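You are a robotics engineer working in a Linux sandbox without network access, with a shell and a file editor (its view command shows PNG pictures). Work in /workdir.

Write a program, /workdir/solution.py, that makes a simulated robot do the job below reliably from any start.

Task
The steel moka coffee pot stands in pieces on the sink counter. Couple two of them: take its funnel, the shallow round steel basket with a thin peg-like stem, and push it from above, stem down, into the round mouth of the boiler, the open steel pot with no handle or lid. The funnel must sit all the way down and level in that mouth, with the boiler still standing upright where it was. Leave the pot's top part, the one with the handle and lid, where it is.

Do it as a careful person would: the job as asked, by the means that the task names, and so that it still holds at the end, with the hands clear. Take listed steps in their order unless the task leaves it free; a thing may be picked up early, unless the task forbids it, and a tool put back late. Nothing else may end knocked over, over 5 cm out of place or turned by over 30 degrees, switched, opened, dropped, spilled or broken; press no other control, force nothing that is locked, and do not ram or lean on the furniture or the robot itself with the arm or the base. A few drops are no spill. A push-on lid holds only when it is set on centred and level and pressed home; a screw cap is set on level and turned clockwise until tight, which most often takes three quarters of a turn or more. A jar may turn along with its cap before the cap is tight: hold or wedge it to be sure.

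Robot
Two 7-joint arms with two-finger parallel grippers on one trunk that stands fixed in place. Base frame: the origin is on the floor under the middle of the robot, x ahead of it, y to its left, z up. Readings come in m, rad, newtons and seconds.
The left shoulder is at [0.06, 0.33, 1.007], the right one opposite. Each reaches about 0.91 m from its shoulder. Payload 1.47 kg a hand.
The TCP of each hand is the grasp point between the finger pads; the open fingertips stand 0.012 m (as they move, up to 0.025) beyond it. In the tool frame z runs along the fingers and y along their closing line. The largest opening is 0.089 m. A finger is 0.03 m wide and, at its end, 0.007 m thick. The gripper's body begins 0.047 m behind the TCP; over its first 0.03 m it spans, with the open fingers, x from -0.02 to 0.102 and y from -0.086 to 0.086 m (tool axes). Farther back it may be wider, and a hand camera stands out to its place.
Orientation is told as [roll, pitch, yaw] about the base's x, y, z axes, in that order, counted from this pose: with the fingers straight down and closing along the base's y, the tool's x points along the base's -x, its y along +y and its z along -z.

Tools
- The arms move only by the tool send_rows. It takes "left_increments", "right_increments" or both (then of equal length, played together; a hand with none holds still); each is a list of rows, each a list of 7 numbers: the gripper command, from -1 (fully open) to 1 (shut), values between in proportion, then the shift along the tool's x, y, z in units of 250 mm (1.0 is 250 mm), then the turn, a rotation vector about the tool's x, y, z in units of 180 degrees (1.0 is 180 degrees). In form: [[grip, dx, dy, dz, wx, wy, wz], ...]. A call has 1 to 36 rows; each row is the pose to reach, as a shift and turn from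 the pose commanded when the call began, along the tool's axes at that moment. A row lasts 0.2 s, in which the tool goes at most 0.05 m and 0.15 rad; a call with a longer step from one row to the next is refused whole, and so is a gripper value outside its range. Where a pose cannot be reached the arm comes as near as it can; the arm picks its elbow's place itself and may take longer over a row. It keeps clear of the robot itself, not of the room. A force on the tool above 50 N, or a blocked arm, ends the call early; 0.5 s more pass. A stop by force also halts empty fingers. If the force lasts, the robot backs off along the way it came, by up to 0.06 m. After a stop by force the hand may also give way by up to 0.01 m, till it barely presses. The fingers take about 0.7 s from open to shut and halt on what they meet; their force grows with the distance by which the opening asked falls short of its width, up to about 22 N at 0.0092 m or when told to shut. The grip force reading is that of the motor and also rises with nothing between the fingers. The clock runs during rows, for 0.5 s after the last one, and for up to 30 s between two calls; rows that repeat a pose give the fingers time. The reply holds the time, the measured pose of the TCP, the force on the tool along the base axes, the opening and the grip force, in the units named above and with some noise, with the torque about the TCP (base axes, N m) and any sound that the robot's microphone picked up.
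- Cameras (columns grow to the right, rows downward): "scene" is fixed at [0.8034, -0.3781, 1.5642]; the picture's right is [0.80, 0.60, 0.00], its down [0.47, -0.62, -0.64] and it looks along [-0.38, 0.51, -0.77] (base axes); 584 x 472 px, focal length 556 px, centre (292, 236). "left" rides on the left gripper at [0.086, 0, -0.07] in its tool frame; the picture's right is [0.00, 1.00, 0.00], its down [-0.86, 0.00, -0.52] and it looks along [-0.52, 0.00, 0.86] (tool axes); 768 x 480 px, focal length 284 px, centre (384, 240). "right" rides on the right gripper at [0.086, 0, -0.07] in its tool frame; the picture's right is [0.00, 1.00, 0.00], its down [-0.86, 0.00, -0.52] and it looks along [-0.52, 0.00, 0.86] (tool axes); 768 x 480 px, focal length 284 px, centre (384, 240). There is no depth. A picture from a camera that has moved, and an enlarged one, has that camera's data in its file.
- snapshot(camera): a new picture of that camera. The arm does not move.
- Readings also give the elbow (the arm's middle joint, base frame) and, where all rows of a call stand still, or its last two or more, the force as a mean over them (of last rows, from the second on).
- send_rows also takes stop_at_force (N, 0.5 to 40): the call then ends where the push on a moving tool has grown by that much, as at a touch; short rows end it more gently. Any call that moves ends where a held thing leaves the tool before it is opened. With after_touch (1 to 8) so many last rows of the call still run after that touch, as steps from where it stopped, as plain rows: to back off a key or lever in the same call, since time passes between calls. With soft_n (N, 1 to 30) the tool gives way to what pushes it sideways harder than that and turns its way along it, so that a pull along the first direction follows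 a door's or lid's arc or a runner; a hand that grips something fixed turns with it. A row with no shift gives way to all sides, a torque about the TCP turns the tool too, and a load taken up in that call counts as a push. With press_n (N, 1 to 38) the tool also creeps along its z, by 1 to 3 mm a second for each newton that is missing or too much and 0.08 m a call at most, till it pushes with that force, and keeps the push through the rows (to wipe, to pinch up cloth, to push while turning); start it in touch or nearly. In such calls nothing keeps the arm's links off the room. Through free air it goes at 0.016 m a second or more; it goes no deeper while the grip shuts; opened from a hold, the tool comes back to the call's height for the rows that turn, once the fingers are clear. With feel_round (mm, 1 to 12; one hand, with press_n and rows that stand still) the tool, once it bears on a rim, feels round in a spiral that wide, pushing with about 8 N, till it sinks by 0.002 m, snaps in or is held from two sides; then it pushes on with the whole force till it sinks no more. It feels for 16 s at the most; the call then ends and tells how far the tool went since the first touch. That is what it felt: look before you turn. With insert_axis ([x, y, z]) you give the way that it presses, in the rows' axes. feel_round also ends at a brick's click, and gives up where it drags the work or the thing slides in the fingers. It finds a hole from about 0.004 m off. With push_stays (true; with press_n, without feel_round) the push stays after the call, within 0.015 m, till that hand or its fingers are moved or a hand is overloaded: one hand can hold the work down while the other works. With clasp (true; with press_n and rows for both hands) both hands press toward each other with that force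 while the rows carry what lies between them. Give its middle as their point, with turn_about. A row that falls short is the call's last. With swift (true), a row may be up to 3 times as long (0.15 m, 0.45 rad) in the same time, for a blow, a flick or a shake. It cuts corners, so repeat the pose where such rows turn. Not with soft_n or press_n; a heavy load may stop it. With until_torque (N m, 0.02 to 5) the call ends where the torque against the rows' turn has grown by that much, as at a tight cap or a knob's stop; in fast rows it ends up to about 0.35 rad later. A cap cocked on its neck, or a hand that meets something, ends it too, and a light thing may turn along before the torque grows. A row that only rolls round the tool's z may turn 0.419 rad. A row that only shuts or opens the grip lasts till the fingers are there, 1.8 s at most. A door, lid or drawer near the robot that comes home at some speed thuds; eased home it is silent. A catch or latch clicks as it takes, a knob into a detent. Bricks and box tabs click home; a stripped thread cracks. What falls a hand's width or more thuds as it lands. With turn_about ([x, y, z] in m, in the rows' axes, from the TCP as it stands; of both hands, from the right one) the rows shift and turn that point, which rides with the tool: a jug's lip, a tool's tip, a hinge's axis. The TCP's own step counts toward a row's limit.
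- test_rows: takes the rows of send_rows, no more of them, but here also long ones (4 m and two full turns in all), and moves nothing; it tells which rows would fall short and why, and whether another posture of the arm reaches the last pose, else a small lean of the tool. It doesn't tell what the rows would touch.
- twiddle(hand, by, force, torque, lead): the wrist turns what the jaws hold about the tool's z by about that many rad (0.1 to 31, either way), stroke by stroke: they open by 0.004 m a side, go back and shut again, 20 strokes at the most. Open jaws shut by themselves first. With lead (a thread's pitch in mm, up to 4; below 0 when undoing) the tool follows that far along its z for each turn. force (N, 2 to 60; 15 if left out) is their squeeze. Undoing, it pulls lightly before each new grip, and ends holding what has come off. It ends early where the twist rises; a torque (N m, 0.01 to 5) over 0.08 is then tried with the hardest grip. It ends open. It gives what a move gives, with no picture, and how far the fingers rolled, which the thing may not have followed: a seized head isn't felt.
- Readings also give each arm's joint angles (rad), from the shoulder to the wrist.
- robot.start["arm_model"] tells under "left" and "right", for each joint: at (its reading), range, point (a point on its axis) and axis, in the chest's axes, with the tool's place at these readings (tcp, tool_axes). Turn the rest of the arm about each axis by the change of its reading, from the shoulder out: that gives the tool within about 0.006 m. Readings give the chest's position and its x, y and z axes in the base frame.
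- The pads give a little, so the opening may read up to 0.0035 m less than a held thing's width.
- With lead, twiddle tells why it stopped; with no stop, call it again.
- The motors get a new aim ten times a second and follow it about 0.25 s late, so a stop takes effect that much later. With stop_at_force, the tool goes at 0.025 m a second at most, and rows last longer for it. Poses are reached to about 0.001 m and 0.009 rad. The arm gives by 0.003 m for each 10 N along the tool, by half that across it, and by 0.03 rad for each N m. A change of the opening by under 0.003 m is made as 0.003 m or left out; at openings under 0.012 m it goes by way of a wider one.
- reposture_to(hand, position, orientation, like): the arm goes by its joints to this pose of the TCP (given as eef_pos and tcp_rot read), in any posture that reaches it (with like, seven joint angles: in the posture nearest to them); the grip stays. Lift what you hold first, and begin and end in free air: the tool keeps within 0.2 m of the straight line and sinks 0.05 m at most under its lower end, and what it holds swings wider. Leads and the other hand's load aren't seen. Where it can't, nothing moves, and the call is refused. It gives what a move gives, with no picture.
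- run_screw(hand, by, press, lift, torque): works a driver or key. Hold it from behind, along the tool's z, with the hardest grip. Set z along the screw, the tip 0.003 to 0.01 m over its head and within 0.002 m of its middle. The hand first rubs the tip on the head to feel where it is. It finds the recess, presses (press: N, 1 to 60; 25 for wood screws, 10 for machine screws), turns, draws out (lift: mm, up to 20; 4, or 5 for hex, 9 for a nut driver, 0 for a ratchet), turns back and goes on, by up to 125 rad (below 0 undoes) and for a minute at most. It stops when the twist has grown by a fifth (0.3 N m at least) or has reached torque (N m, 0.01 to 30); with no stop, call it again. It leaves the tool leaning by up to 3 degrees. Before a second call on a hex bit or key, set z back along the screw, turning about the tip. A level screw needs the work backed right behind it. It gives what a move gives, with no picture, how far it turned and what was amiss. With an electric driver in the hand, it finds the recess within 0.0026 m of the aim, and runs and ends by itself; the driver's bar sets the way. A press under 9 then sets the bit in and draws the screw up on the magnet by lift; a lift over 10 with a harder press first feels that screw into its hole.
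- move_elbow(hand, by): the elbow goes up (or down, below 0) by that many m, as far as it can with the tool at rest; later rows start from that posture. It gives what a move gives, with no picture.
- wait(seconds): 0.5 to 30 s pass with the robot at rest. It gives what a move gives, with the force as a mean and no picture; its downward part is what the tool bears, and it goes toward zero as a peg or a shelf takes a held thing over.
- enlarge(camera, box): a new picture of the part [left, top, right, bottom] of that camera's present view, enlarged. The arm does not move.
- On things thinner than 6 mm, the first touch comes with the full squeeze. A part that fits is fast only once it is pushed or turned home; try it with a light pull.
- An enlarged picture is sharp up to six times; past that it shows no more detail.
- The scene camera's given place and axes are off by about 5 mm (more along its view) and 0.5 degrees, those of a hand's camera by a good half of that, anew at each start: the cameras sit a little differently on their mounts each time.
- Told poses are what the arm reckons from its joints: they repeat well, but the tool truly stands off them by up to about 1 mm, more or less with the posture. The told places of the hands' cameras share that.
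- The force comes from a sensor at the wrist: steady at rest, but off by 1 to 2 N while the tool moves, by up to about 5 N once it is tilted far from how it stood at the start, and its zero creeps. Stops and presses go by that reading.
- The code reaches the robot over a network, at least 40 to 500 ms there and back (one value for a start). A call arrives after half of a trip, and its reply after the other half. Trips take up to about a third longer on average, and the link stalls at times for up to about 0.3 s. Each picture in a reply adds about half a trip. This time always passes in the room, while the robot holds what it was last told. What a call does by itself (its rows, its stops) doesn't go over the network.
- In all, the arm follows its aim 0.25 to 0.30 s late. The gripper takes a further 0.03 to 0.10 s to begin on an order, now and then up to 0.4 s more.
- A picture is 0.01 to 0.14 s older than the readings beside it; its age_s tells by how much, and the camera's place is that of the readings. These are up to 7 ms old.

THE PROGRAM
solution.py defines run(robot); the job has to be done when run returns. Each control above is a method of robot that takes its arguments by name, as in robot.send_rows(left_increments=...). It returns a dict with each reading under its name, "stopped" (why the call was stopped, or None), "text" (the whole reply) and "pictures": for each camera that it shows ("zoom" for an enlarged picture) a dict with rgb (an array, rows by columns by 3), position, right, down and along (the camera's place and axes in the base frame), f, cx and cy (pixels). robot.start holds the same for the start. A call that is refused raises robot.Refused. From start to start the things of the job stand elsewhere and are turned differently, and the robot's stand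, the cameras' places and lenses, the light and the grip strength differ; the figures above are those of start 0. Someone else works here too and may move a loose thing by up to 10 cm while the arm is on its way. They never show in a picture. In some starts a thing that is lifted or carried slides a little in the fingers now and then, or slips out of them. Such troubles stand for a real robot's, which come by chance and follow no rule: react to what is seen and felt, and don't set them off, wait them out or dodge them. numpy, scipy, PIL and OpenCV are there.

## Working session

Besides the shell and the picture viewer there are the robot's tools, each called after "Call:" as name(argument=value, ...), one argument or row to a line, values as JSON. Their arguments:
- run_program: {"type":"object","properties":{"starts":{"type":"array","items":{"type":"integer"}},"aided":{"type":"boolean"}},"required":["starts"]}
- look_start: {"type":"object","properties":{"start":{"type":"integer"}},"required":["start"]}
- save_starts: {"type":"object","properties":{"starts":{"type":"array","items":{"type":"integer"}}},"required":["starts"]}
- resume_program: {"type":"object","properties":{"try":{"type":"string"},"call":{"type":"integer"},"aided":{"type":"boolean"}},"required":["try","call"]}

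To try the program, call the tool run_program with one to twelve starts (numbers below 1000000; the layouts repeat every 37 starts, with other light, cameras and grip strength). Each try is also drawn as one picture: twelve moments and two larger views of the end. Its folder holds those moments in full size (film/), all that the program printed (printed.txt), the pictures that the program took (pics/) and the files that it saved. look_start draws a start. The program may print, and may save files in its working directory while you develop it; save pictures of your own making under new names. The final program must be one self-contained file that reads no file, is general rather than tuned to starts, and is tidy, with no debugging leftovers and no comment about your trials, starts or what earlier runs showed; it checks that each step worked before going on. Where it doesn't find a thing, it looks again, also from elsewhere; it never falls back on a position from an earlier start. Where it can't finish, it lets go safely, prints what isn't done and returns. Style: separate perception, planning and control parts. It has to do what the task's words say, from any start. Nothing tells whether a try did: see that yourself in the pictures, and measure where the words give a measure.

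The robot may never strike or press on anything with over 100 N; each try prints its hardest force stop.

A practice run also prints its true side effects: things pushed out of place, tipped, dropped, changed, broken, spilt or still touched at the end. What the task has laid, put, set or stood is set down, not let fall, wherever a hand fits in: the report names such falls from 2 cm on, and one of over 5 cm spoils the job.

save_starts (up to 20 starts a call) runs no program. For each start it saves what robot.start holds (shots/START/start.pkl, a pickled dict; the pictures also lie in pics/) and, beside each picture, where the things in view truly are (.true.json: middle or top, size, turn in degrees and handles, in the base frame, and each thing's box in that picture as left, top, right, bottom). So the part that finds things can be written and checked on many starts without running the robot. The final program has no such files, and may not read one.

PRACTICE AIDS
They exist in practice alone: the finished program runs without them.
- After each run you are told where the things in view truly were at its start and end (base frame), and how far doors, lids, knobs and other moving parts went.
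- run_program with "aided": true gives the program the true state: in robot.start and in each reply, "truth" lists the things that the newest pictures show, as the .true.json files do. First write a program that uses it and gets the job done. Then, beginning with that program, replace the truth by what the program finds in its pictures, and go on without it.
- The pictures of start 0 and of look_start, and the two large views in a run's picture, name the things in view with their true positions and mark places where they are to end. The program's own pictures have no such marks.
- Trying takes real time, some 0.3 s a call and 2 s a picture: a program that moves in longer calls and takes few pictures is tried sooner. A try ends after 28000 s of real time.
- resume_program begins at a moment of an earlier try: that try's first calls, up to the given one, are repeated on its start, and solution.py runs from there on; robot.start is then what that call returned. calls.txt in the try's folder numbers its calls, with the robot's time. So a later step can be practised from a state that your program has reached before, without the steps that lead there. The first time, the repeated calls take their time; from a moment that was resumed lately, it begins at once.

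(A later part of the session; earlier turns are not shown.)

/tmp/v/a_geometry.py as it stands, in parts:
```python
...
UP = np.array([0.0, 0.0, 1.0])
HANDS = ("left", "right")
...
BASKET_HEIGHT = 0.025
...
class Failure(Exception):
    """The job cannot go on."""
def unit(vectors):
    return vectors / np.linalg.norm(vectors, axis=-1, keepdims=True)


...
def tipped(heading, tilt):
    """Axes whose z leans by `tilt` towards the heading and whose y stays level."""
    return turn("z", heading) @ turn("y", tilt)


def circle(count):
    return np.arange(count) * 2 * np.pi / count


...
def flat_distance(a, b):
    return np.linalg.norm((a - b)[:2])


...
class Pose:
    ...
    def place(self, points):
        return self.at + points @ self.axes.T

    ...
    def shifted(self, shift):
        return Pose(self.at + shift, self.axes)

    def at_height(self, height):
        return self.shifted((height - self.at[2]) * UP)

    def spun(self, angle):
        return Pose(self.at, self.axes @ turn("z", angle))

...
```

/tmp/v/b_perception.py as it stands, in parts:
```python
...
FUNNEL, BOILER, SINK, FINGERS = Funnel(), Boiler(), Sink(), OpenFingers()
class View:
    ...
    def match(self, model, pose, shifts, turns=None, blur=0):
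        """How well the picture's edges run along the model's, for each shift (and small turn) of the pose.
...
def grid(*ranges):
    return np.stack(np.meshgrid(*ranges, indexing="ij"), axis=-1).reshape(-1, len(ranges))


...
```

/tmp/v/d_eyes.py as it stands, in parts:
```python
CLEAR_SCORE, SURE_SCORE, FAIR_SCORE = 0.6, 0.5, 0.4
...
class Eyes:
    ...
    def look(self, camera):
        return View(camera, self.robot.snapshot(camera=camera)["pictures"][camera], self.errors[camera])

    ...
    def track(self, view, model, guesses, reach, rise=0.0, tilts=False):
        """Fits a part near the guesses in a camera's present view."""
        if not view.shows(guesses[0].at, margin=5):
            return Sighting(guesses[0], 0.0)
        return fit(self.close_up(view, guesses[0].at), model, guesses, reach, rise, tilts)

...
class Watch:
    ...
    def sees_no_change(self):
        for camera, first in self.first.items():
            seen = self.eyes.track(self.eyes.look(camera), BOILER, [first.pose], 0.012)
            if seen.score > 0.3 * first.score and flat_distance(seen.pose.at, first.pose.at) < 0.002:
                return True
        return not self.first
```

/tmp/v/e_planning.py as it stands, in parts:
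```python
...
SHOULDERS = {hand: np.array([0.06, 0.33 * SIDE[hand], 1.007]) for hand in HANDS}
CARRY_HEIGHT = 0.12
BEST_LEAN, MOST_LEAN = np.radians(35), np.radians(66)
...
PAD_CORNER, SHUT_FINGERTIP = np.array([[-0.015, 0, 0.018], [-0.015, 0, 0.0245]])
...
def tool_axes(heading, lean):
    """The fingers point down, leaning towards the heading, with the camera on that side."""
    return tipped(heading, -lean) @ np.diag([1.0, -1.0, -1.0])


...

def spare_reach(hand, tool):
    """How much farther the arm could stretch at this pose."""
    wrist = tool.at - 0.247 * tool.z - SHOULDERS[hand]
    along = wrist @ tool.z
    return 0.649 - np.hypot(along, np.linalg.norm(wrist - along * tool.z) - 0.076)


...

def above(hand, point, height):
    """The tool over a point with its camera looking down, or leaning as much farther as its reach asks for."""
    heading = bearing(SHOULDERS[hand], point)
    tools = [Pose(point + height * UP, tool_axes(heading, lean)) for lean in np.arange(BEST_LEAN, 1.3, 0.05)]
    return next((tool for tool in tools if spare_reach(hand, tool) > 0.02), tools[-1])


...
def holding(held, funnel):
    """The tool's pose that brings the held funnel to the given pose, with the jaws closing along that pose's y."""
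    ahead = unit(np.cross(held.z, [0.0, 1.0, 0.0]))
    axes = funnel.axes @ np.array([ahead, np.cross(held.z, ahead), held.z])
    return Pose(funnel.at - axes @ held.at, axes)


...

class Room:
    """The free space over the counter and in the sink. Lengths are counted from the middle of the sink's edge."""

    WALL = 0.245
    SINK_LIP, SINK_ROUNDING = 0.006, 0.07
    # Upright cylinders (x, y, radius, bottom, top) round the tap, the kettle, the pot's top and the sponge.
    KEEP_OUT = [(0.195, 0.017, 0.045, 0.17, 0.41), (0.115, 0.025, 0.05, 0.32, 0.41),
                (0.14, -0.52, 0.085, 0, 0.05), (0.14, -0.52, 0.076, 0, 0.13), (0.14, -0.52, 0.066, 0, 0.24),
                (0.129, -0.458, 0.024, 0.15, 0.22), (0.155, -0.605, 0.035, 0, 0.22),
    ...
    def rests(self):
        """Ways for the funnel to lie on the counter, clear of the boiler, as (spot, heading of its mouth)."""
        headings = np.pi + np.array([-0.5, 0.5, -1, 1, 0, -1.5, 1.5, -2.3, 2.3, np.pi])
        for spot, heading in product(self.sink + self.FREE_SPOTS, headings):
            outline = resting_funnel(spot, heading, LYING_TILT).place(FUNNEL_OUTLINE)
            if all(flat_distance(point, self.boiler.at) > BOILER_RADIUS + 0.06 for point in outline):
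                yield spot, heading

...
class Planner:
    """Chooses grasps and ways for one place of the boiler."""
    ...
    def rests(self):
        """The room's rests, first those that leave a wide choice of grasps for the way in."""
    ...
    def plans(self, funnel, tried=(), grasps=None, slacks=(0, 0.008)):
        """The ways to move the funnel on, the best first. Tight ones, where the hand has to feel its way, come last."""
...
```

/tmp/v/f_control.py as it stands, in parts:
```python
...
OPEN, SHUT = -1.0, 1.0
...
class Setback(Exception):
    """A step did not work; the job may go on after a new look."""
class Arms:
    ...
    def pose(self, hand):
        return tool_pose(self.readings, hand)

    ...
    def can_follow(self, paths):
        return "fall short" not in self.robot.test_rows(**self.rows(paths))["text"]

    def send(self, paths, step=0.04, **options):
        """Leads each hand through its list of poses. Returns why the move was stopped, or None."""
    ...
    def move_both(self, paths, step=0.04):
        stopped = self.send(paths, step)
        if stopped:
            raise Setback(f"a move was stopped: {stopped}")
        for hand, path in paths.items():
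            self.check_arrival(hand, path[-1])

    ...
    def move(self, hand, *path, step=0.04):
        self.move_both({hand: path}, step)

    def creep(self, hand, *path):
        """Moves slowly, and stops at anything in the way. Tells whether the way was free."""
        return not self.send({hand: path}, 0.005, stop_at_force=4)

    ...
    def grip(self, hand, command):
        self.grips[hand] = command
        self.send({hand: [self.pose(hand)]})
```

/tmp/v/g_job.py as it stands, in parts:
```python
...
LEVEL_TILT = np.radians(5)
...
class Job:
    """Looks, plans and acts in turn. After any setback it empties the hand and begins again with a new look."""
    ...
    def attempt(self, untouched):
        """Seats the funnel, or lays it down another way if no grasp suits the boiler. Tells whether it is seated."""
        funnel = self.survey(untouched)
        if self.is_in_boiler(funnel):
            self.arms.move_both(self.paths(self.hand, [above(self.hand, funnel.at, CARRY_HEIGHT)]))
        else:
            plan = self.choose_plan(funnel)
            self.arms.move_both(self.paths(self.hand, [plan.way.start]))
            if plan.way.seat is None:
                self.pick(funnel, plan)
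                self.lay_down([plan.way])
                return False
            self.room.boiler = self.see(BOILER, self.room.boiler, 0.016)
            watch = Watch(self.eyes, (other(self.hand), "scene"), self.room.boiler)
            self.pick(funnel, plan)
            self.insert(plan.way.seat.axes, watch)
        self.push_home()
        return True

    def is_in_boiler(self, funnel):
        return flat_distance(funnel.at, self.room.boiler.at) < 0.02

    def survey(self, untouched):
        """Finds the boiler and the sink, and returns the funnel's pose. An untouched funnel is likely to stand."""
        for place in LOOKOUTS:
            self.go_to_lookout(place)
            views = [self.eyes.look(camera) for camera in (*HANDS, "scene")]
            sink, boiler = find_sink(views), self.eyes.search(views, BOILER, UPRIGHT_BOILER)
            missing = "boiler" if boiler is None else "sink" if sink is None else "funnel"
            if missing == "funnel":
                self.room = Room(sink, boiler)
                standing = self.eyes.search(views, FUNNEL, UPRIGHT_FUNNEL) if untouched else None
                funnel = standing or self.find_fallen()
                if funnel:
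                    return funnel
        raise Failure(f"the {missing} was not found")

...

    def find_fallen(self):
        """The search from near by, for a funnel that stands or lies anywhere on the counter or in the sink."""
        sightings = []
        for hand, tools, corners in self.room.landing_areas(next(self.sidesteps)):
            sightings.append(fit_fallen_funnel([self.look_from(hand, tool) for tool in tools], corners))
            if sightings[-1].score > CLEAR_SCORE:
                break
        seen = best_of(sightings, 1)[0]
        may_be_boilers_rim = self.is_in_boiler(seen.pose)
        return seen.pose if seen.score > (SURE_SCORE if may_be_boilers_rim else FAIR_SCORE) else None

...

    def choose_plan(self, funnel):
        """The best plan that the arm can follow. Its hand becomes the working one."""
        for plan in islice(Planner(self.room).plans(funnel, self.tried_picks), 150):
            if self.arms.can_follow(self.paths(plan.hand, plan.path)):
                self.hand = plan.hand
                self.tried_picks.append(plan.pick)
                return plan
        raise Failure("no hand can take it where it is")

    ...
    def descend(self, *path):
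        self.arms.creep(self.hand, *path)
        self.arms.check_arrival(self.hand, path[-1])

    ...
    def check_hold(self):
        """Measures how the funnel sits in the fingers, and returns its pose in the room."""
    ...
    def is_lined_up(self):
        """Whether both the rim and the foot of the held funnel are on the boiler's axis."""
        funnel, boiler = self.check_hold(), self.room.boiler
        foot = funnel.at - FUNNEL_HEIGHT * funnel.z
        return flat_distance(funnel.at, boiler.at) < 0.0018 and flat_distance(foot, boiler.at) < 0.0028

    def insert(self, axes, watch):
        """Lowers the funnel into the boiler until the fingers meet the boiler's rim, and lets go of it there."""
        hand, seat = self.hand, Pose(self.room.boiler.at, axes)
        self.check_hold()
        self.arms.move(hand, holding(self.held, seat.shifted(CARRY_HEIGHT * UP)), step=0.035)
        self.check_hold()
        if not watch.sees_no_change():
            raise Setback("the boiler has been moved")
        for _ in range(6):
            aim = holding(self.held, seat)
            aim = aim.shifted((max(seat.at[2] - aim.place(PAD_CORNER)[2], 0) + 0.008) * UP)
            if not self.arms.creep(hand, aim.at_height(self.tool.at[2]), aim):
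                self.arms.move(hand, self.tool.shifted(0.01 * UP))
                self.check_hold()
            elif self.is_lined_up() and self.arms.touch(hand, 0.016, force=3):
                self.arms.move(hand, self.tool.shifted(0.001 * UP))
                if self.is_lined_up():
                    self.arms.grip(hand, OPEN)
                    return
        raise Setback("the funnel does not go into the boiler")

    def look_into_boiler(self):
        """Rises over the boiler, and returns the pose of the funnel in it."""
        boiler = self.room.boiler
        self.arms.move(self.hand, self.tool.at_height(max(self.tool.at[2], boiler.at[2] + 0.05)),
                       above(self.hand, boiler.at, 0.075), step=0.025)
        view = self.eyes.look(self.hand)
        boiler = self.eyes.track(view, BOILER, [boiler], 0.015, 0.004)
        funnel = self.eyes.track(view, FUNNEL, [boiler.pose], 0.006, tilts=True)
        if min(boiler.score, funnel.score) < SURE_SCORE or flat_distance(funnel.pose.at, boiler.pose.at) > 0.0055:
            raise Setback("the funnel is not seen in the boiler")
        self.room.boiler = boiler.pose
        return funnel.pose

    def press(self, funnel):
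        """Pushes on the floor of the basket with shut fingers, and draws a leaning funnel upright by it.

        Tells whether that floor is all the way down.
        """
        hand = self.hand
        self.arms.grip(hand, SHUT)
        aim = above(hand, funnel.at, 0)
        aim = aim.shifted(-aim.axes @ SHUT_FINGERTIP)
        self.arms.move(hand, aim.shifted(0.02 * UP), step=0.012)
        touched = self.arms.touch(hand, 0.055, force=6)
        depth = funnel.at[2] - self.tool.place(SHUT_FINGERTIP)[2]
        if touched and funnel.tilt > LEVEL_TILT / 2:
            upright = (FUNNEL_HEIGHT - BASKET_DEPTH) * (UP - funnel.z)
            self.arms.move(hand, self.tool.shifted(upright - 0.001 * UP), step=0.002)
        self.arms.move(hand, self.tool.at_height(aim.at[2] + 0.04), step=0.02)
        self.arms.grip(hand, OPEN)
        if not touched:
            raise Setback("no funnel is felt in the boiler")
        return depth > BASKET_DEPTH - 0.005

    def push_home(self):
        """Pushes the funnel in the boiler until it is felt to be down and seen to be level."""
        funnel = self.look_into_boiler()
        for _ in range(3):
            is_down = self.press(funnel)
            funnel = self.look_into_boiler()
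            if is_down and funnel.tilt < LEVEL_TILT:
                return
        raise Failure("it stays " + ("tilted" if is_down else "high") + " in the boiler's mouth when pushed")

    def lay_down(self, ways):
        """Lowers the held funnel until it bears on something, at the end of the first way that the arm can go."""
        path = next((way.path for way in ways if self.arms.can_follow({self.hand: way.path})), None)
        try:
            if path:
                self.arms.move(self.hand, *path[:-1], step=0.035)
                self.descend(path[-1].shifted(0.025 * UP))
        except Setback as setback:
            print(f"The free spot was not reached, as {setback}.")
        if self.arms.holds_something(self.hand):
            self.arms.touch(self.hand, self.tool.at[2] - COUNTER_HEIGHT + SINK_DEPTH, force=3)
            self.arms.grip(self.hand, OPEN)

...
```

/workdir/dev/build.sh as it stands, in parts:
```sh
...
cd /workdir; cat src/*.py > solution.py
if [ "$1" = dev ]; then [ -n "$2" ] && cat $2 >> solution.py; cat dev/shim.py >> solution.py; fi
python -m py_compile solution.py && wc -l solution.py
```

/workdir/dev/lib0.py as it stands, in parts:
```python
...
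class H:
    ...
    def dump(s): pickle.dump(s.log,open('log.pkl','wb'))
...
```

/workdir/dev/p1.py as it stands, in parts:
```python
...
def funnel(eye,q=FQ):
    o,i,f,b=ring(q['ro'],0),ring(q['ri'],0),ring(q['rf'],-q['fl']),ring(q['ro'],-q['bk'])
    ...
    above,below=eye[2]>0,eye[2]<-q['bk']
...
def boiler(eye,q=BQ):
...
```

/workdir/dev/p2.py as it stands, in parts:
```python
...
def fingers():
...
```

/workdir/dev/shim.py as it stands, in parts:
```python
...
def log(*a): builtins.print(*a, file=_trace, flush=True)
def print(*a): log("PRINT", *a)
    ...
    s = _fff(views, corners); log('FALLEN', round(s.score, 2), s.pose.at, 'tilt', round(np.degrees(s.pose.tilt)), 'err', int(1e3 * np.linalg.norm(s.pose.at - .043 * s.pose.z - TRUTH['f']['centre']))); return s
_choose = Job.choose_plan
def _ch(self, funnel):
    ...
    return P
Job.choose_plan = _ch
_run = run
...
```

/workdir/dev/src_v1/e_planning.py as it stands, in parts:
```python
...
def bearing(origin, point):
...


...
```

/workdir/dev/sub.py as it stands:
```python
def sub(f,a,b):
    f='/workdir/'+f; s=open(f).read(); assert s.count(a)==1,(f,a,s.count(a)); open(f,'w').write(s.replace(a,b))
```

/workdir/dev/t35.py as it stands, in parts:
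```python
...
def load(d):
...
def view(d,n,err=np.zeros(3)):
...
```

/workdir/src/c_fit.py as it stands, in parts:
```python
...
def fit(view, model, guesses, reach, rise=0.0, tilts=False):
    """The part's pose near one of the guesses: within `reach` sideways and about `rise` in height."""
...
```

```bash
cd /workdir; cp -r src dev/src_v5a; python - <<'E'
import sys; sys.path.insert(0,'dev')
from sub import sub
# planning
sub('src/e_planning.py','''def above(hand, point, height):
    """The tool over a point with its camera looking down, or leaning as much farther as its reach asks for."""
    heading = bearing(SHOULDERS[hand], point)
    tools = [Pose(point + height * UP, tool_axes(heading, lean)) for lean in np.arange(BEST_LEAN, 1.3, 0.05)]
    return next((tool for tool in tools if spare_reach(hand, tool) > 0.02), tools[-1])
''','''def above(hand, point, height, least_lean=BEST_LEAN):
    """The tool over a point with its camera looking down, or leaning as much farther as its reach asks for."""
    heading = bearing(SHOULDERS[hand], point)
    tools = [Pose(point + height * UP, tool_axes(heading, lean)) for lean in np.arange(least_lean, 1.3, 0.05)]
    return next((tool for tool in tools if spare_reach(hand, tool) > 0.02), tools[-1])


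def righting_stroke(hand, boiler, funnel):
    """Two poses of the shut fingers, dipped into a leaning funnel: in its middle, and out at its high side.

    The stroke lays the basket flat against the boiler's wall, which draws the foot under it.
    """
    way = unit((UP - funnel.z) * (1 - UP))
    tool = above(hand, boiler.at + 0.02 * way, 0.02, least_lean=0.1)
    tool = tool.spun((np.arctan2(*(way @ tool.axes)[1::-1]) + np.pi / 4) % (np.pi / 2) - np.pi / 4)
    tips = tool.place(grid([-0.015, 0.015], [-0.007, 0.007], SHUT_FINGERTIP[2:]))
    start = tool.shifted(boiler.at - [*tips.mean(axis=0)[:2], tips[:, 2].max() + 0.005])
    corners = (tips - tips.mean(axis=0)) * (1 - UP)
    length = np.min(np.sqrt(0.038 ** 2 - np.cross(corners, way)[:, 2] ** 2) - corners @ way)
    return start, start.shifted(length * way)
''')
sub('src/e_planning.py','''class Room:''','''def poses_in_boiler(boiler):
    """How the funnel may stand in the boiler: upright, or leaning on its wall."""
    leans = [tipped(heading, tilt) for heading in circle(8) for tilt in (0.16, 0.32)]
    return [boiler] + [Pose(boiler.at + BASKET_HEIGHT * (axes[:, 2] - UP), axes) for axes in leans]


class Room:''')
E
cat > dev/t41.py <<'E'
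# funnel fits in the boiler: empty vs. filled, level guess vs. leaning guesses
exec(open('dev/t35.py').read().split("if __name__")[0])
from multiprocessing import Pool
def one(d):
    out=[]
    try: L=open(d+'/trace.txt').read().split('\n')
    except: return out
    for l in L:
        g=re.match(r'\s+(\d+) see (left|right) boiler ([\d.]+) \[(.*?)\] tilt .* err \[(.*)\]',l)
        if g and int(g[1]) in load(d):
            v,tr=view(d,int(g[1])); at=np.array(g[4].split(),float)
            if np.linalg.norm(v.eye-at)>.27 or 'f' not in tr: continue
            b=fit(v,BOILER,[Pose(at,np.eye(3))],.012,.004)
            inside=np.linalg.norm(np.array(tr['f']['centre'])-tr['p']['centre'])<.03
            t=time.time(); a=fit(v,FUNNEL,[b.pose],.006,0,True); t1=time.time(); c=fit(v,FUNNEL,poses_in_boiler(b.pose),.006,0,True); t2=time.time()
            out.append((d,int(g[1]),inside,np.linalg.norm(v.eye-at),b.score,tr['f']['tilt'],a.score,np.degrees(a.pose.tilt),c.score,np.degrees(c.pose.tilt),flat_distance(c.pose.at,b.pose.at)*1e3,t2-t1))
    return out
if __name__=='__main__':
    ds=sorted(x[:-8] for x in glob.glob('runs/0[23]*/log.pkl'))
    with Pool() as p: r=sum(p.map(one,ds,1),[])
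    pickle.dump(r,open('dev/inb.pkl','wb'))
    A=np.array([x[2:] for x in r],float); print('cols: in dist bscore truetilt | level score tilt | all score tilt off time')
    for k in (0,1): print(k,(A[:,0]==k).sum()); print(np.percentile(A[A[:,0]==k],[0,5,50,95,100],axis=0).round(2))
    for x in r:
        if x[2] and (x[5]>4 or abs(x[9]-x[5])>2.5): print(x[0],x[1],np.round(x[3:],2))
E
time OMP_NUM_THREADS=1 OPENBLAS_NUM_THREADS=1 python dev/t41.py
```

```text
cols: in dist bscore truetilt | level score tilt | all score tilt off time
0 157
[[  0.     0.18   0.87   0.     0.27   0.77   0.29   2.46   4.93   0.46]
 [  0.     0.22   0.91   0.     0.29   3.01   0.31   3.89   5.65   0.48]
 [  0.     0.23   1.    65.     0.37   6.3    0.38  11.38   6.93   0.53]
 [  0.     0.23   1.08  73.     0.43  11.19   0.43  19.85   8.39   0.65]
 [  0.     0.23   1.11 166.     0.55  16.06   0.55  25.47   9.22   0.79]]
1 84
[[ 1.    0.17  0.83  0.    0.65  0.13  0.65  0.13  0.28  0.46]
 [ 1.    0.17  0.85  0.    0.7   0.39  0.74  0.38  0.67  0.47]
 [ 1.    0.18  0.92  0.    0.82  1.23  0.83  1.25  2.09  0.51]
 [ 1.    0.19  1.03 19.    0.89 19.09  0.89 19.03  7.28  0.62]
 [ 1.    0.19  1.06 19.    0.99 19.57  0.99 20.85  7.49  1.45]]
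runs/024_start143 124 [0.19 0.88 1.   0.74 4.62 0.74 4.55 4.2  0.5 ]
runs/029_start154 89 [0.19 0.97 6.   0.89 5.06 0.89 5.06 2.37 0.53]
runs/029_start154 96 [0.18 0.95 6.   0.85 5.28 0.85 5.33 2.74 0.59]
runs/038_start154 80 [ 0.19  0.9  19.    0.65  2.31  0.71 15.05  7.29  0.66]
runs/038_start154 110 [ 0.17  0.85 19.    0.78 19.02  0.79 18.8   7.49  0.5 ]
runs/038_start154 140 [ 0.17  0.85 19.    0.75 19.57  0.8  19.21  6.99  0.57]
runs/038_start154 170 [ 0.17  0.86 19.    0.71  2.66  0.84 18.86  7.08  0.54]
runs/038_start154 200 [ 0.17  0.86 19.    0.8  18.52  0.84 18.78  7.21  0.7 ]
runs/038_start154 230 [ 0.17  0.88 19.    0.83 19.17  0.84 19.03  7.43  0.54]
runs/038_start154 260 [ 0.17  0.88 19.    0.67  3.12  0.83 19.    6.97  0.53]
runs/038_start154 290 [ 0.17  0.86 19.    0.7   1.56  0.84 18.9   7.25  0.53]
runs/038_start154 320 [ 0.17  0.86 19.    0.72 15.51  0.79 19.08  7.12  0.52]
runs/038_start154 350 [ 0.18  0.9  19.    0.69  6.9   0.73 20.85  7.41  0.51]
runs/038_start154 380 [ 0.17  0.89 19.    0.8  19.3   0.82 19.1   7.11  0.54]
runs/038_start154 410 [ 0.17  0.85 19.    0.8  19.11  0.84 18.82  7.28  0.47]
runs/038_start154 440 [ 0.17  0.87 19.    0.78 19.39  0.8  18.94  7.14  0.53]
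real	1m56.563s
user	3m32.223s
sys	0m4.352s
```

```bash
cd /workdir; python - <<'E'
import sys; sys.path.insert(0,'dev')
from sub import sub
J='src/g_job.py'
sub(J,'''        if self.is_in_boiler(funnel):
            self.arms.move_both(self.paths(self.hand, [above(self.hand, funnel.at, CARRY_HEIGHT)]))
        else:
            plan = self.choose_plan(funnel)
            self.arms.move_both(self.paths(self.hand, [plan.way.start]))
''','''        if self.is_in_boiler(funnel):
            self.go_over_boiler()
        else:
            plan = self.start_plan(funnel)
''')
sub(J,'''                funnel = standing or self.find_fallen()
''','''                funnel = standing or self.find_in_boiler() or self.find_fallen()
''')
sub(J,'''    def find_fallen(self):''','''    def go_over_boiler(self):
        """Makes the hand that is nearer to the boiler the working one, and brings it there."""
        mouth = self.room.boiler.at
        self.hand = min(HANDS, key=lambda hand: flat_distance(SHOULDERS[hand], mouth))
        self.arms.move_both(self.paths(self.hand, [above(self.hand, mouth, CARRY_HEIGHT)]))

    def find_in_boiler(self):
        self.go_over_boiler()
        seen = self.sight_in_boiler()
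        return seen.pose if seen.score > CLEAR_SCORE else None

    def find_fallen(self):''')
sub(J,'''    def choose_plan(self, funnel):
        """The best plan that the arm can follow. Its hand becomes the working one."""
        for plan in islice(Planner(self.room).plans(funnel, self.tried_picks), 150):
            if self.arms.can_follow(self.paths(plan.hand, plan.path)):
                self.hand = plan.hand
                self.tried_picks.append(plan.pick)
                return plan
''','''    def start_plan(self, funnel):
        """Goes to the start of the best plan that the arm can follow, also in the posture that it has there."""
        for plan in islice(Planner(self.room).plans(funnel, self.tried_picks), 150):
            paths = self.paths(plan.hand, plan.path)
            if self.arms.can_follow(paths):
                self.hand = plan.hand
                self.arms.move_both(self.paths(plan.hand, [plan.way.start]))
                if self.arms.can_follow(paths):
                    self.tried_picks.append(plan.pick)
                    return plan
''')
old=open(J).read(); a=old.index('    def insert(self'); b=old.index('    def press(self')
new='''    def insert(self, axes, watch):
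        """Lowers the funnel into the boiler until the fingers are just over its rim, and lets go of it there."""
        hand, seat = self.hand, Pose(self.room.boiler.at, axes)
        self.check_hold()
        self.arms.move(hand, holding(self.held, seat.shifted(CARRY_HEIGHT * UP)), step=0.035)
        self.check_hold()
        if not watch.sees_no_change():
            raise Setback("the boiler has been moved")
        gap = 0.003
        for _ in range(6):
            aim = holding(self.held, seat)
            aim = aim.shifted((max(seat.at[2] - aim.place(PAD_CORNER)[2], 0) + gap) * UP)
            if not self.arms.creep(hand, aim.at_height(self.tool.at[2]), aim):
                self.arms.move(hand, self.tool.shifted(0.01 * UP))
                self.check_hold()
                gap += 0.001
            elif self.is_lined_up():
                self.arms.grip(hand, OPEN)
                return
        raise Setback("the funnel does not go into the boiler")

    def sight_in_boiler(self):
        """Measures the boiler from above, and returns the best fit of a funnel that stands in it."""
        view = self.eyes.look(self.hand)
        boiler = self.eyes.track(view, BOILER, [self.room.boiler], 0.015, 0.004)
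        if boiler.score < SURE_SCORE:
            raise Setback("the boiler is not where it was expected")
        self.room.boiler = boiler.pose
        return self.eyes.track(view, FUNNEL, poses_in_boiler(boiler.pose), 0.006, tilts=True)

    def look_into_boiler(self):
        """Rises over the boiler, and returns the pose of the funnel in it."""
        mouth = self.room.boiler.at
        self.arms.move(self.hand, self.tool.at_height(max(self.tool.at[2], mouth[2] + 0.05)),
                       above(self.hand, mouth, 0.075), step=0.025)
        seen = self.sight_in_boiler()
        basket = seen.pose.at - BASKET_HEIGHT * seen.pose.z
        if seen.score < SURE_SCORE or flat_distance(basket, self.room.boiler.at) > 0.006:
            raise Setback("the funnel is not seen in the boiler")
        return seen.pose

    def set_upright(self):
        """Brings a funnel that leans on the boiler's wall upright, with a sideways stroke of the shut fingers."""
        self.go_over_boiler()
        funnel = self.look_into_boiler()
        start, end = righting_stroke(self.hand, self.room.boiler, funnel)
        self.arms.grip(self.hand, SHUT)
        self.arms.move(self.hand, start.shifted(0.04 * UP), step=0.02)
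        self.descend(start)
        self.arms.send({self.hand: [end, start]}, 0.002, stop_at_force=6)
        self.arms.move(self.hand, start, start.shifted(0.06 * UP), step=0.012)
        self.arms.grip(self.hand, OPEN)

'''
open(J,'w').write(old[:a]+new+old[b:])
sub(J,'''        for _ in range(3):
            is_down = self.press(funnel)
''','''        for _ in range(3):
            if funnel.tilt > LEVEL_TILT:
                self.set_upright()
                funnel = self.look_into_boiler()
            is_down = self.press(funnel)
''')
sub(J,'''        """Lowers the held funnel until it bears on something, at the end of the first way that the arm can go."""
''','''        """Lowers the held funnel onto a free spot: along the first way that the arm can go, or else as it is held."""
''')
sub(J,'''                self.descend(path[-1].shifted(0.025 * UP))
''','''                self.descend(path[-1].shifted(0.025 * UP))
            else:
                spot, _ = next(self.room.rests())
                self.arms.move(self.hand, Pose(spot, self.tool.axes).at_height(self.tool.at[2]))
''')
sub('dev/shim.py','_choose = Job.choose_plan','_choose = Job.start_plan')
sub('dev/shim.py','Job.choose_plan = _ch','Job.start_plan = _ch')
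E
cat > dev/x14.py <<'E'

# resumed runs: take fresh pictures for the mount calibration, and treat the funnel as touched
_run0 = run
_attempt = Job.attempt
def _att(self, untouched): return _attempt(self, False)
Job.attempt = _att
def run(robot):
    robot.start = dict(robot.start)
    robot.start["pictures"] = {h: robot.snapshot(camera=h)["pictures"][h] for h in HANDS}
    _run0(robot)
E
dev/build.sh dev dev/x14.py; grep -n "t=4[56]" runs/038_start188/trace.txt | cut -c1-120 | tail -8
```

```text
1221 solution.py
210:229 t=453.4 r 36 [ 0.6235 -0.165   0.9877] F [-0.4, -0.3, 0.3] w 0.0663 19.6 f[0.609, -0.17, 0.942] t14 p[0.614, -0.
211:230 t=456.5 r 36 [ 0.6233 -0.1646  0.9696] F [-1.0, -0.7, 0.9] w 0.0663 19.4 f[0.608, -0.17, 0.924] t14 p[0.614, -0.
212:231 t=457.6 r 1 [ 0.6233 -0.1645  0.9698] F [-1.0, 0.0, 0.8] w 0.0887 0.1 f[0.612, -0.165, 0.897] t19 p[0.614, -0.17
213:232 t=459.4 r 5 [ 0.6214 -0.163   1.0599] F [-0.6, -0.3, 0.4] w 0.0887 0.2 f[0.612, -0.165, 0.897] t19 p[0.614, -0.1
214:233 t=460.3 r 1 [ 0.6214 -0.1625  1.0602] F [-0.6, -0.2, 0.5] w 0.0887 0.1 f[0.612, -0.165, 0.897] t19 p[0.614, -0.1
215:234 t=463.4 l 12 [0.4198 0.2495 1.1802] F [-0.1, 0.3, 0.1] w 0.0887 0.1 f[0.612, -0.165, 0.897] t19 p[0.614, -0.172,
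216:234 t=463.4 r 12 [ 0.4203 -0.2503  1.1793] F [-1.8, -0.3, -0.5] w 0.0887 0.0 f[0.612, -0.165, 0.897] t19 p[0.614, -0
```

Call:
resume_program(
  try="038_start154",
  call=83,
  aided=true,
)

```text
start 154: the program ran to its end; ended at 247 s after 55 calls; force stops 0; side effects: none; picture: runs/040_start154/film.png
truly, at the start (base frame, m): moka funnel middle [0.783, 0.071, 0.893], turned -177.0 degrees; moka pot top [0.653, -0.17, 0.856], turned 165.0 degrees; moka pot middle [0.655, -0.17, 0.897], turned 165.0 degrees; sponge middle [0.581, -0.429, 0.87]; moka lid middle [0.75, -0.35, 0.976], turned to -0.0 degrees (shut 0.0, open 100.0); moka top middle [0.775, -0.35, 0.909], turned 0.0 degrees
truly, at the end (base frame, m): moka funnel middle [0.645, -0.19, 0.9], turned 68.0 degrees; moka pot middle [0.638, -0.188, 0.898], turned 168.0 degrees; sponge middle [0.581, -0.429, 0.87]; moka lid middle [0.75, -0.35, 0.976], turned to -0.0 degrees (shut 0.0, open 100.0)
truly, parts that move: moka lid turns from 0 (shut) to 100 (open) degrees: -0 at the start, -0 to -0 on the way, -0 at the end; kettle lid turns from 0 (shut) to 82 (open) degrees: -0 at the start, -0 to -0 on the way, -0 at the end; kettle switch turns from 0 (shut) to 14 (open) degrees: 0 at the start, 0 to 0 on the way, 0 at the end
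```

```bash
cd /workdir; cut -c1-200 runs/040_start154/trace.txt
```

```text
3 t=156.3 l 6 [0.4197 0.2494 1.18  ] F [0.1, -0.3, 0.1] w 0.0888 0.1 f[0.641, -0.188, 0.9] t19 p[0.642, -0.182, 0.898] t3  
3 t=156.3 r 6 [ 0.4201 -0.2502  1.1794] F [-0.1, -0.5, 0.2] w 0.0888 0.1 f[0.641, -0.188, 0.9] t19 p[0.642, -0.182, 0.898] t3  
    7 see left boiler 0.64 [ 0.6462 -0.189   0.939 ] tilt 0.0 err [ 4.2 -7.  -4. ]
    8 see right boiler 0.66 [ 0.6543 -0.1793  0.9276] tilt 0.0 err [ 12.3   2.7 -15.4]
    9 see scene boiler 0.71 [ 0.6485 -0.1796  0.9413] tilt 0.0 err [ 6.5  2.4 -1.7]
10 t=163.8 l 7 [0.36   0.4999 1.2003] F [0.1, -0.4, -0.4] w 0.0888 0.0 f[0.641, -0.188, 0.9] t19 p[0.642, -0.182, 0.898] t3  
10 t=163.8 r 7 [ 0.6542 -0.1784  1.0485] F [0.3, 0.2, 0.6] w 0.0888 0.1 f[0.641, -0.188, 0.9] t19 p[0.642, -0.182, 0.898] t3  
    12 see right boiler 0.96 [ 0.6442 -0.1812  0.9439] tilt 0.0 err [2.2 0.8 0.9]
    13 see right funnel 0.76 [ 0.6495 -0.1756  0.9427] tilt 19.7 err [-0.3  0.8  2.2]
14 t=166.4 l 1 [0.3601 0.4998 1.2004] F [0.0, -0.2, -0.4] w 0.0888 0.0 f[0.641, -0.188, 0.9] t19 p[0.642, -0.182, 0.898] t3  
14 t=166.4 r 1 [ 0.6434 -0.1811  1.0631] F [0.1, 0.0, 0.1] w 0.0888 0.1 f[0.641, -0.188, 0.9] t19 p[0.642, -0.182, 0.898] t3  
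15 t=167.7 r 3 [ 0.6445 -0.1821  1.0194] F [-0.1, 0.0, 0.4] w 0.0888 0.0 f[0.641, -0.188, 0.9] t19 p[0.642, -0.182, 0.898] t3  
    16 see right boiler 0.94 [ 0.6439 -0.1813  0.9429] tilt 0.0 err [ 1.9  0.7 -0.1]
    16 see right funnel 0.81 [ 0.6493 -0.1758  0.9416] tilt 19.2 err [-0.4  1.   1. ]
17 t=169.8 l 2 [0.3605 0.5006 1.1995] F [0.2, -0.1, -0.6] w 0.0888 0.0 f[0.641, -0.188, 0.9] t19 p[0.642, -0.182, 0.898] t3  
17 t=169.8 r 2 [ 0.6441 -0.1807  1.0625] F [0.0, -0.1, -0.3] w 0.0888 0.1 f[0.641, -0.188, 0.9] t19 p[0.642, -0.182, 0.898] t3  
18 t=171.1 r 3 [ 0.6441 -0.1808  1.0186] F [-0.4, 0.1, 0.6] w 0.0888 0.1 f[0.641, -0.188, 0.9] t19 p[0.642, -0.182, 0.898] t3  
    19 see right boiler 0.96 [ 0.644  -0.1814  0.9431] tilt 0.0 err [2.  0.6 0.1]
    19 see right funnel 0.82 [ 0.6491 -0.1762  0.9419] tilt 19.0 err [-0.4  0.7  1.2]
20 t=173.6 r 1 [ 0.6441 -0.1809  1.0185] F [-0.3, 0.0, 0.4] w 0.0 22.7 f[0.641, -0.188, 0.9] t19 p[0.642, -0.182, 0.898] t3  
21 t=175.7 r 7 [ 0.6413 -0.1817  1.001 ] F [-0.2, 0.3, 0.5] w 0.0 22.6 f[0.641, -0.188, 0.9] t19 p[0.642, -0.182, 0.898] t3  
22 t=178.2 r 9 [ 0.6415 -0.1821  0.9602] F [0.2, 0.0, 0.5] w 0.0 22.2 f[0.641, -0.188, 0.9] t19 p[0.642, -0.182, 0.898] t3  
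23 t=183.7 r 24 [ 0.642  -0.1822  0.9615] F [-0.2, 0.0, 0.2] w 0.0 23.7 f[0.642, -0.189, 0.9] t10 p[0.639, -0.185, 0.898] t3  
24 t=185.8 r 7 [ 0.6408 -0.1823  1.0212] F [-0.2, -0.3, 0.1] w 0.0 22.8 f[0.642, -0.189, 0.9] t10 p[0.639, -0.185, 0.898] t3  
25 t=187.3 r 1 [ 0.6409 -0.1822  1.0211] F [0.0, -0.2, 0.1] w 0.0888 0.0 f[0.642, -0.189, 0.9] t10 p[0.639, -0.185, 0.898] t3  
26 t=189.7 r 8 [ 0.644  -0.1806  1.0178] F [0.0, 0.1, 0.3] w 0.0888 0.0 f[0.642, -0.189, 0.9] t10 p[0.639, -0.185, 0.898] t3  
    27 see right boiler 0.98 [ 0.641  -0.1842  0.9429] tilt 0.0 err [ 2.   0.8 -0.1]
    27 see right funnel 0.91 [ 0.6456 -0.1824  0.9426] tilt 10.4 err [-0.7  0.1  0.3]
28 t=192.1 r 1 [ 0.6442 -0.1809  1.0176] F [0.0, 0.0, 0.2] w 0.0 22.3 f[0.642, -0.189, 0.9] t10 p[0.639, -0.185, 0.898] t3  
29 t=193.4 r 3 [ 0.6441 -0.183   0.9914] F [0.3, 0.1, 0.3] w 0.0 22.6 f[0.642, -0.189, 0.9] t10 p[0.639, -0.185, 0.898] t3  
30 t=199.5 r 28 [ 0.6445 -0.1839  0.9472] F [0.2, 0.0, 0.9] w 0.0 22.6 f[0.642, -0.189, 0.9] t10 p[0.639, -0.185, 0.898] t3 stopped in row 27 (right hand): the force on the tool changed by as much as 
31 t=201.4 r 6 [ 0.6383 -0.192   0.9485] F [1.4, 1.0, 2.5] w 0.0 22.2 f[0.639, -0.191, 0.9] t6 p[0.639, -0.185, 0.898] t3  
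32 t=202.9 r 4 [ 0.6375 -0.1927  1.0093] F [0.1, 0.3, -0.3] w 0.0 22.4 f[0.642, -0.189, 0.9] t11 p[0.639, -0.185, 0.898] t3  
33 t=204.4 r 1 [ 0.6375 -0.1925  1.01  ] F [0.1, 0.1, 0.0] w 0.0888 0.1 f[0.642, -0.189, 0.9] t11 p[0.639, -0.185, 0.898] t3  
34 t=205.5 r 2 [ 0.6415 -0.1845  1.0182] F [0.0, -0.1, 0.1] w 0.0888 0.1 f[0.642, -0.189, 0.9] t11 p[0.639, -0.185, 0.898] t3  
    35 see right boiler 0.97 [ 0.6413 -0.1846  0.9433] tilt 0.0 err [2.3 0.4 0.3]
    35 see right funnel 0.93 [ 0.6452 -0.1818  0.943 ] tilt 10.8 err [-0.8  0.2  0.8]
36 t=207.6 l 2 [0.3603 0.5006 1.1996] F [0.1, 0.0, -0.3] w 0.0888 0.1 f[0.642, -0.189, 0.9] t11 p[0.639, -0.185, 0.898] t3  
36 t=207.6 r 2 [ 0.641  -0.1845  1.063 ] F [0.1, -0.5, 0.5] w 0.0888 0.1 f[0.642, -0.189, 0.9] t11 p[0.639, -0.185, 0.898] t3  
37 t=208.9 r 3 [ 0.6413 -0.1844  1.0187] F [0.6, -0.3, 0.6] w 0.0888 0.0 f[0.642, -0.189, 0.9] t11 p[0.639, -0.185, 0.898] t3  
    38 see right boiler 0.96 [ 0.6411 -0.1841  0.9431] tilt 0.0 err [2.1 0.9 0.1]
    38 see right funnel 0.9 [ 0.6452 -0.1814  0.9431] tilt 10.6 err [-0.7  0.6  0.9]
39 t=211.4 r 1 [ 0.6414 -0.1843  1.0188] F [0.5, -0.2, 0.6] w 0.0 23.1 f[0.642, -0.189, 0.9] t11 p[0.639, -0.185, 0.898] t3  
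40 t=213.6 r 7 [ 0.6391 -0.185   1.0005] F [0.1, -0.2, -0.1] w 0.0 22.9 f[0.642, -0.189, 0.9] t11 p[0.639, -0.185, 0.898] t3  
41 t=215.9 r 8 [ 0.6383 -0.1844  0.9604] F [0.1, 0.0, 0.5] w 0.0 23.2 f[0.642, -0.189, 0.9] t11 p[0.639, -0.185, 0.898] t3  
42 t=222.2 r 28 [ 0.6389 -0.1842  0.9614] F [-0.1, 0.0, -0.2] w 0.0 23.1 f[0.644, -0.188, 0.9] t5 p[0.637, -0.188, 0.898] t4  
43 t=224.3 r 7 [ 0.6386 -0.1854  1.0216] F [0.1, -0.2, 0.3] w 0.0 22.7 f[0.644, -0.188, 0.9] t5 p[0.637, -0.188, 0.898] t4  
44 t=225.8 r 1 [ 0.6386 -0.1853  1.0212] F [0.0, -0.2, 0.6] w 0.0888 0.1 f[0.644, -0.188, 0.9] t5 p[0.637, -0.188, 0.898] t4  
45 t=228.3 r 8 [ 0.6414 -0.1838  1.0188] F [0.5, -0.1, 0.3] w 0.0888 0.1 f[0.644, -0.188, 0.9] t5 p[0.637, -0.188, 0.898] t4  
    46 see right boiler 0.97 [ 0.639  -0.1878  0.9439] tilt 0.0 err [2.  0.2 0.9]
    46 see right funnel 0.88 [ 0.6414 -0.1858  0.9436] tilt 4.7 err [-0.2 -0.3  0.7]
47 t=231.1 r 1 [ 0.6417 -0.1842  1.0186] F [0.2, -0.1, 0.0] w 0.0 22.3 f[0.644, -0.188, 0.9] t5 p[0.637, -0.188, 0.898] t4  
48 t=232.4 r 3 [ 0.6394 -0.1861  0.9922] F [0.5, -0.2, 0.1] w 0.0 22.9 f[0.644, -0.188, 0.9] t5 p[0.637, -0.188, 0.898] t4  
49 t=238.5 r 28 [ 0.6397 -0.1856  0.9476] F [0.2, -0.2, 0.8] w 0.0 22.5 f[0.645, -0.188, 0.9] t5 p[0.638, -0.188, 0.898] t4 stopped in row 27 (right hand): the force on the tool changed by as much as 
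50 t=239.8 r 3 [ 0.6427 -0.1901  0.9475] F [0.2, 0.2, 2.6] w 0.0 23.1 f[0.645, -0.19, 0.9] t4 p[0.638, -0.188, 0.898] t3  
51 t=241.3 r 4 [ 0.6431 -0.1894  1.0113] F [0.1, 0.1, -0.1] w 0.0 22.9 f[0.645, -0.19, 0.9] t4 p[0.638, -0.188, 0.898] t3  
52 t=242.8 r 1 [ 0.6433 -0.1894  1.0117] F [0.3, 0.0, 0.1] w 0.0888 0.0 f[0.645, -0.19, 0.9] t4 p[0.638, -0.188, 0.898] t3  
53 t=243.9 r 2 [ 0.6386 -0.1883  1.0186] F [0.0, -0.1, 0.0] w 0.0888 0.1 f[0.645, -0.19, 0.9] t4 p[0.638, -0.188, 0.898] t3  
    54 see right boiler 0.95 [ 0.6399 -0.1881  0.9435] tilt 0.0 err [ 1.9 -0.1  0.5]
    54 see right funnel 0.83 [ 0.6416 -0.1896  0.9435] tilt 4.9 err [-0.5 -1.8  0.7]
PRINT The funnel sits all the way down and level in the boiler.
55 t=247.4 l 8 [0.4202 0.2493 1.1799] F [0.1, -0.4, -0.5] w 0.0888 0.0 f[0.645, -0.19, 0.9] t4 p[0.638, -0.188, 0.898] t3  
55 t=247.4 r 8 [ 0.4203 -0.2484  1.1795] F [0.4, 0.2, 0.4] w 0.0888 0.2 f[0.645, -0.19, 0.9] t4 p[0.638, -0.188, 0.898] t3  
END f[0.645, -0.19, 0.9] t4 p[0.638, -0.188, 0.898] t3
```

```bash
cd /workdir; python - <<'E'
import sys; sys.path.insert(0,'dev')
from sub import sub
J='src/g_job.py'
sub(J,'''        mouth = self.room.boiler.at
        self.hand = min(HANDS, key=lambda hand: flat_distance(SHOULDERS[hand], mouth))
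        self.arms.move_both(self.paths(self.hand, [above(self.hand, mouth, CARRY_HEIGHT)]))
''','''        self.hand = nearer_hand(self.room.boiler.at)
        self.arms.move_both(self.paths(self.hand, [above(self.hand, self.room.boiler.at, CARRY_HEIGHT)]))
''')
sub('src/e_planning.py','''def spare_reach(''','''def nearer_hand(point):
    return min(HANDS, key=lambda hand: flat_distance(SHOULDERS[hand], point))


def spare_reach(''')
sub(J,'''    def set_upright(self):
        """Brings a funnel that leans on the boiler's wall upright, with a sideways stroke of the shut fingers."""
        self.go_over_boiler()
        funnel = self.look_into_boiler()
''','''    def set_upright(self, funnel):
        """Raises a funnel that leans on the boiler's wall, with a sideways stroke of the shut fingers."""
''')
old=open(J).read(); a=old.index('        funnel = self.look_into_boiler()\n        for _ in range(3)'); b=old.index('    def lay_down(')
open(J,'w').write(old[:a]+'''        is_down = False
        for _ in range(8):
            funnel = self.look_into_boiler()
            is_level = funnel.tilt < LEVEL_TILT
            if is_level and is_down:
                return
            is_down = is_level and self.press(funnel)
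            if not is_level and self.hand == nearer_hand(funnel.at):
                self.set_upright(funnel)
            elif not is_level:
                self.go_over_boiler()
        raise Failure("it stays " + ("high" if is_level else "tilted") + " in the boiler's mouth when pushed")

'''+old[b:])
E
dev/build.sh dev dev/x14.py
```

```text
1224 solution.py
```

Call:
resume_program(
  try="038_start188",
  call=234,
  aided=true,
)

```text
start 188: the program ran to its end; ended at 516 s after 32 calls; force stops 0; side effects: none; picture: runs/041_start188/film.png
truly, at the start (base frame, m): moka funnel middle [0.677, -0.013, 0.893], turned -144.0 degrees; moka pot middle [0.614, -0.172, 0.895], turned 13.0 degrees; moka lid middle [0.7, -0.45, 0.976], turned to -0.0 degrees (shut 0.0, open 100.0); sponge middle [0.531, -0.529, 0.87]; kettle lid middle [0.834, -0.228, 1.065], turned to -0.0 degrees (shut 0.0, open 82.0); moka top middle [0.725, -0.45, 0.909], turned 0.0 degrees; electric kettle middle [0.839, -0.255, 0.966], turned -80.0 degrees
truly, at the end (base frame, m): moka funnel middle [0.614, -0.165, 0.897], turned 131.0 degrees; moka pot middle [0.614, -0.17, 0.895], turned 14.0 degrees; moka lid middle [0.7, -0.45, 0.976], turned to -0.0 degrees (shut 0.0, open 100.0); kettle lid middle [0.834, -0.228, 1.065], turned to -0.0 degrees (shut 0.0, open 82.0); sponge middle [0.531, -0.529, 0.87]
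truly, parts that move: moka lid turns from 0 (shut) to 100 (open) degrees: -0 at the start, -0 to -0 on the way, -0 at the end; kettle lid turns from 0 (shut) to 82 (open) degrees: -0 at the start, -0 to -0 on the way, -0 at the end; kettle switch turns from 0 (shut) to 14 (open) degrees: 0 at the start, 0 to 0 on the way, 0 at the end; sink tap turns from 0 (shut) to 120 (open) degrees: 0 at the start, 0 to 0 on the way, 0 at the end
```

```bash
cd /workdir; cut -c1-200 runs/041_start188/trace.txt | grep -v " l [0-9]* \[0.3[56]"
```

```text
3 t=466.2 l 6 [0.4202 0.2505 1.1801] F [-0.2, 0.2, 0.2] w 0.0887 0.1 f[0.612, -0.165, 0.897] t19 p[0.614, -0.172, 0.895] t0  
3 t=466.2 r 6 [ 0.4197 -0.25    1.1805] F [-2.6, -0.8, -0.7] w 0.0887 0.0 f[0.612, -0.165, 0.897] t19 p[0.614, -0.172, 0.895] t0  
    7 see left boiler 0.8 [ 0.6155 -0.1719  0.9371] tilt 0.0 err [ 1.5  0.1 -2.9]
    8 see right boiler 0.82 [ 0.6141 -0.173   0.9375] tilt 0.0 err [ 0.1 -1.  -2.5]
    9 see scene boiler 0.83 [ 0.606  -0.1672  0.9463] tilt 0.0 err [-8.   4.8  6.3]
10 t=473.7 r 7 [ 0.6133 -0.1738  1.0558] F [-1.5, -0.2, 0.0] w 0.0887 0.1 f[0.612, -0.165, 0.897] t19 p[0.614, -0.172, 0.895] t0  
    12 see right boiler 0.96 [ 0.6134 -0.1729  0.9401] tilt 0.0 err [-0.6 -0.9  0.1]
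    13 see right funnel 0.75 [ 0.6133 -0.1805  0.9388] tilt 19.3 err [ 0.3 -1.3  1.2]
14 t=476.5 r 1 [ 0.6137 -0.1732  1.06  ] F [-1.6, -0.4, 0.1] w 0.0887 0.0 f[0.612, -0.165, 0.897] t19 p[0.614, -0.172, 0.895] t0  
15 t=477.9 r 3 [ 0.6129 -0.1726  1.0154] F [-1.2, -0.2, -0.1] w 0.0887 0.1 f[0.612, -0.165, 0.897] t19 p[0.614, -0.172, 0.895] t0  
    16 see right boiler 0.9 [ 0.613  -0.1728  0.9395] tilt 0.0 err [-1.  -0.8 -0.5]
    16 see right funnel 0.68 [ 0.6131 -0.18    0.9382] tilt 18.6 err [-0.1 -1.3  0.4]
17 t=480.4 r 1 [ 0.6134 -0.1725  1.0151] F [-1.2, -0.5, -0.1] w 0.0 11.7 f[0.612, -0.165, 0.897] t19 p[0.614, -0.172, 0.895] t0  
18 t=482.2 r 5 [ 0.611  -0.1736  0.9974] F [-0.5, 0.2, 1.1] w 0.0 11.3 f[0.612, -0.165, 0.897] t19 p[0.614, -0.172, 0.895] t0  
19 t=484.8 r 9 [ 0.6105 -0.1738  0.9568] F [0.1, 0.1, 0.9] w 0.0 11.2 f[0.612, -0.165, 0.897] t19 p[0.614, -0.172, 0.895] t0  
20 t=491.4 r 29 [ 0.6114 -0.1734  0.9578] F [-0.1, 0.4, 0.5] w 0.0 11.4 f[0.614, -0.165, 0.897] t1 p[0.614, -0.17, 0.895] t0  
21 t=493.5 r 7 [ 0.6095 -0.1737  1.0174] F [-0.3, -0.1, 0.7] w 0.0 10.7 f[0.614, -0.165, 0.897] t1 p[0.614, -0.17, 0.895] t0  
22 t=495.1 r 1 [ 0.6096 -0.1738  1.0172] F [-0.3, 0.0, 0.8] w 0.0887 0.1 f[0.614, -0.165, 0.897] t1 p[0.614, -0.17, 0.895] t0  
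23 t=497.0 r 6 [ 0.6131 -0.1723  1.0149] F [-1.5, -0.2, -0.2] w 0.0887 0.0 f[0.614, -0.165, 0.897] t1 p[0.614, -0.17, 0.895] t0  
    24 see right boiler 0.87 [ 0.6125 -0.17    0.9394] tilt 0.0 err [-1.5 -0.  -0.6]
    24 see right funnel 0.74 [ 0.6134 -0.1664  0.9394] tilt 1.8 err [-1.8 -0.7 -0.6]
25 t=499.5 r 1 [ 0.6134 -0.1727  1.0147] F [-1.6, -0.2, -0.2] w 0.0 16.2 f[0.614, -0.165, 0.897] t1 p[0.614, -0.17, 0.895] t0  
26 t=501.2 r 3 [ 0.6118 -0.1664  0.9877] F [-1.4, -0.3, 0.3] w 0.0 15.9 f[0.614, -0.165, 0.897] t1 p[0.614, -0.17, 0.895] t0  
27 t=506.9 r 28 [ 0.6119 -0.166   0.945 ] F [-1.5, -0.6, 0.7] w 0.0 16.3 f[0.614, -0.165, 0.897] t1 p[0.614, -0.17, 0.895] t0 stopped in row 25 (right hand): the force on the tool changed by as much a
28 t=508.5 r 4 [ 0.6115 -0.1679  1.0072] F [-1.1, -0.6, 0.0] w 0.0 16.5 f[0.614, -0.165, 0.897] t1 p[0.614, -0.17, 0.895] t0  
29 t=510.0 r 1 [ 0.6114 -0.1672  1.0074] F [-1.1, -0.4, 0.0] w 0.0887 0.0 f[0.614, -0.165, 0.897] t1 p[0.614, -0.17, 0.895] t0  
30 t=511.2 r 2 [ 0.6123 -0.17    1.0153] F [-1.3, -0.2, 0.1] w 0.0887 0.1 f[0.614, -0.165, 0.897] t1 p[0.614, -0.17, 0.895] t0  
    31 see right boiler 0.86 [ 0.6125 -0.1705  0.9392] tilt 0.0 err [-1.5 -0.5 -0.8]
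    31 see right funnel 0.77 [ 0.6134 -0.1669  0.9392] tilt 1.9 err [-1.8 -1.2 -0.8]
PRINT The funnel sits all the way down and level in the boiler.
32 t=515.9 l 11 [0.4198 0.251  1.1799] F [0.1, 0.1, -0.1] w 0.0887 0.1 f[0.614, -0.165, 0.897] t1 p[0.614, -0.17, 0.895] t0  
32 t=515.9 r 11 [ 0.4211 -0.2486  1.1808] F [-2.0, -0.5, -0.4] w 0.0887 0.0 f[0.614, -0.165, 0.897] t1 p[0.614, -0.17, 0.895] t0  
END f[0.614, -0.165, 0.897] t1 p[0.614, -0.17, 0.895] t0
```

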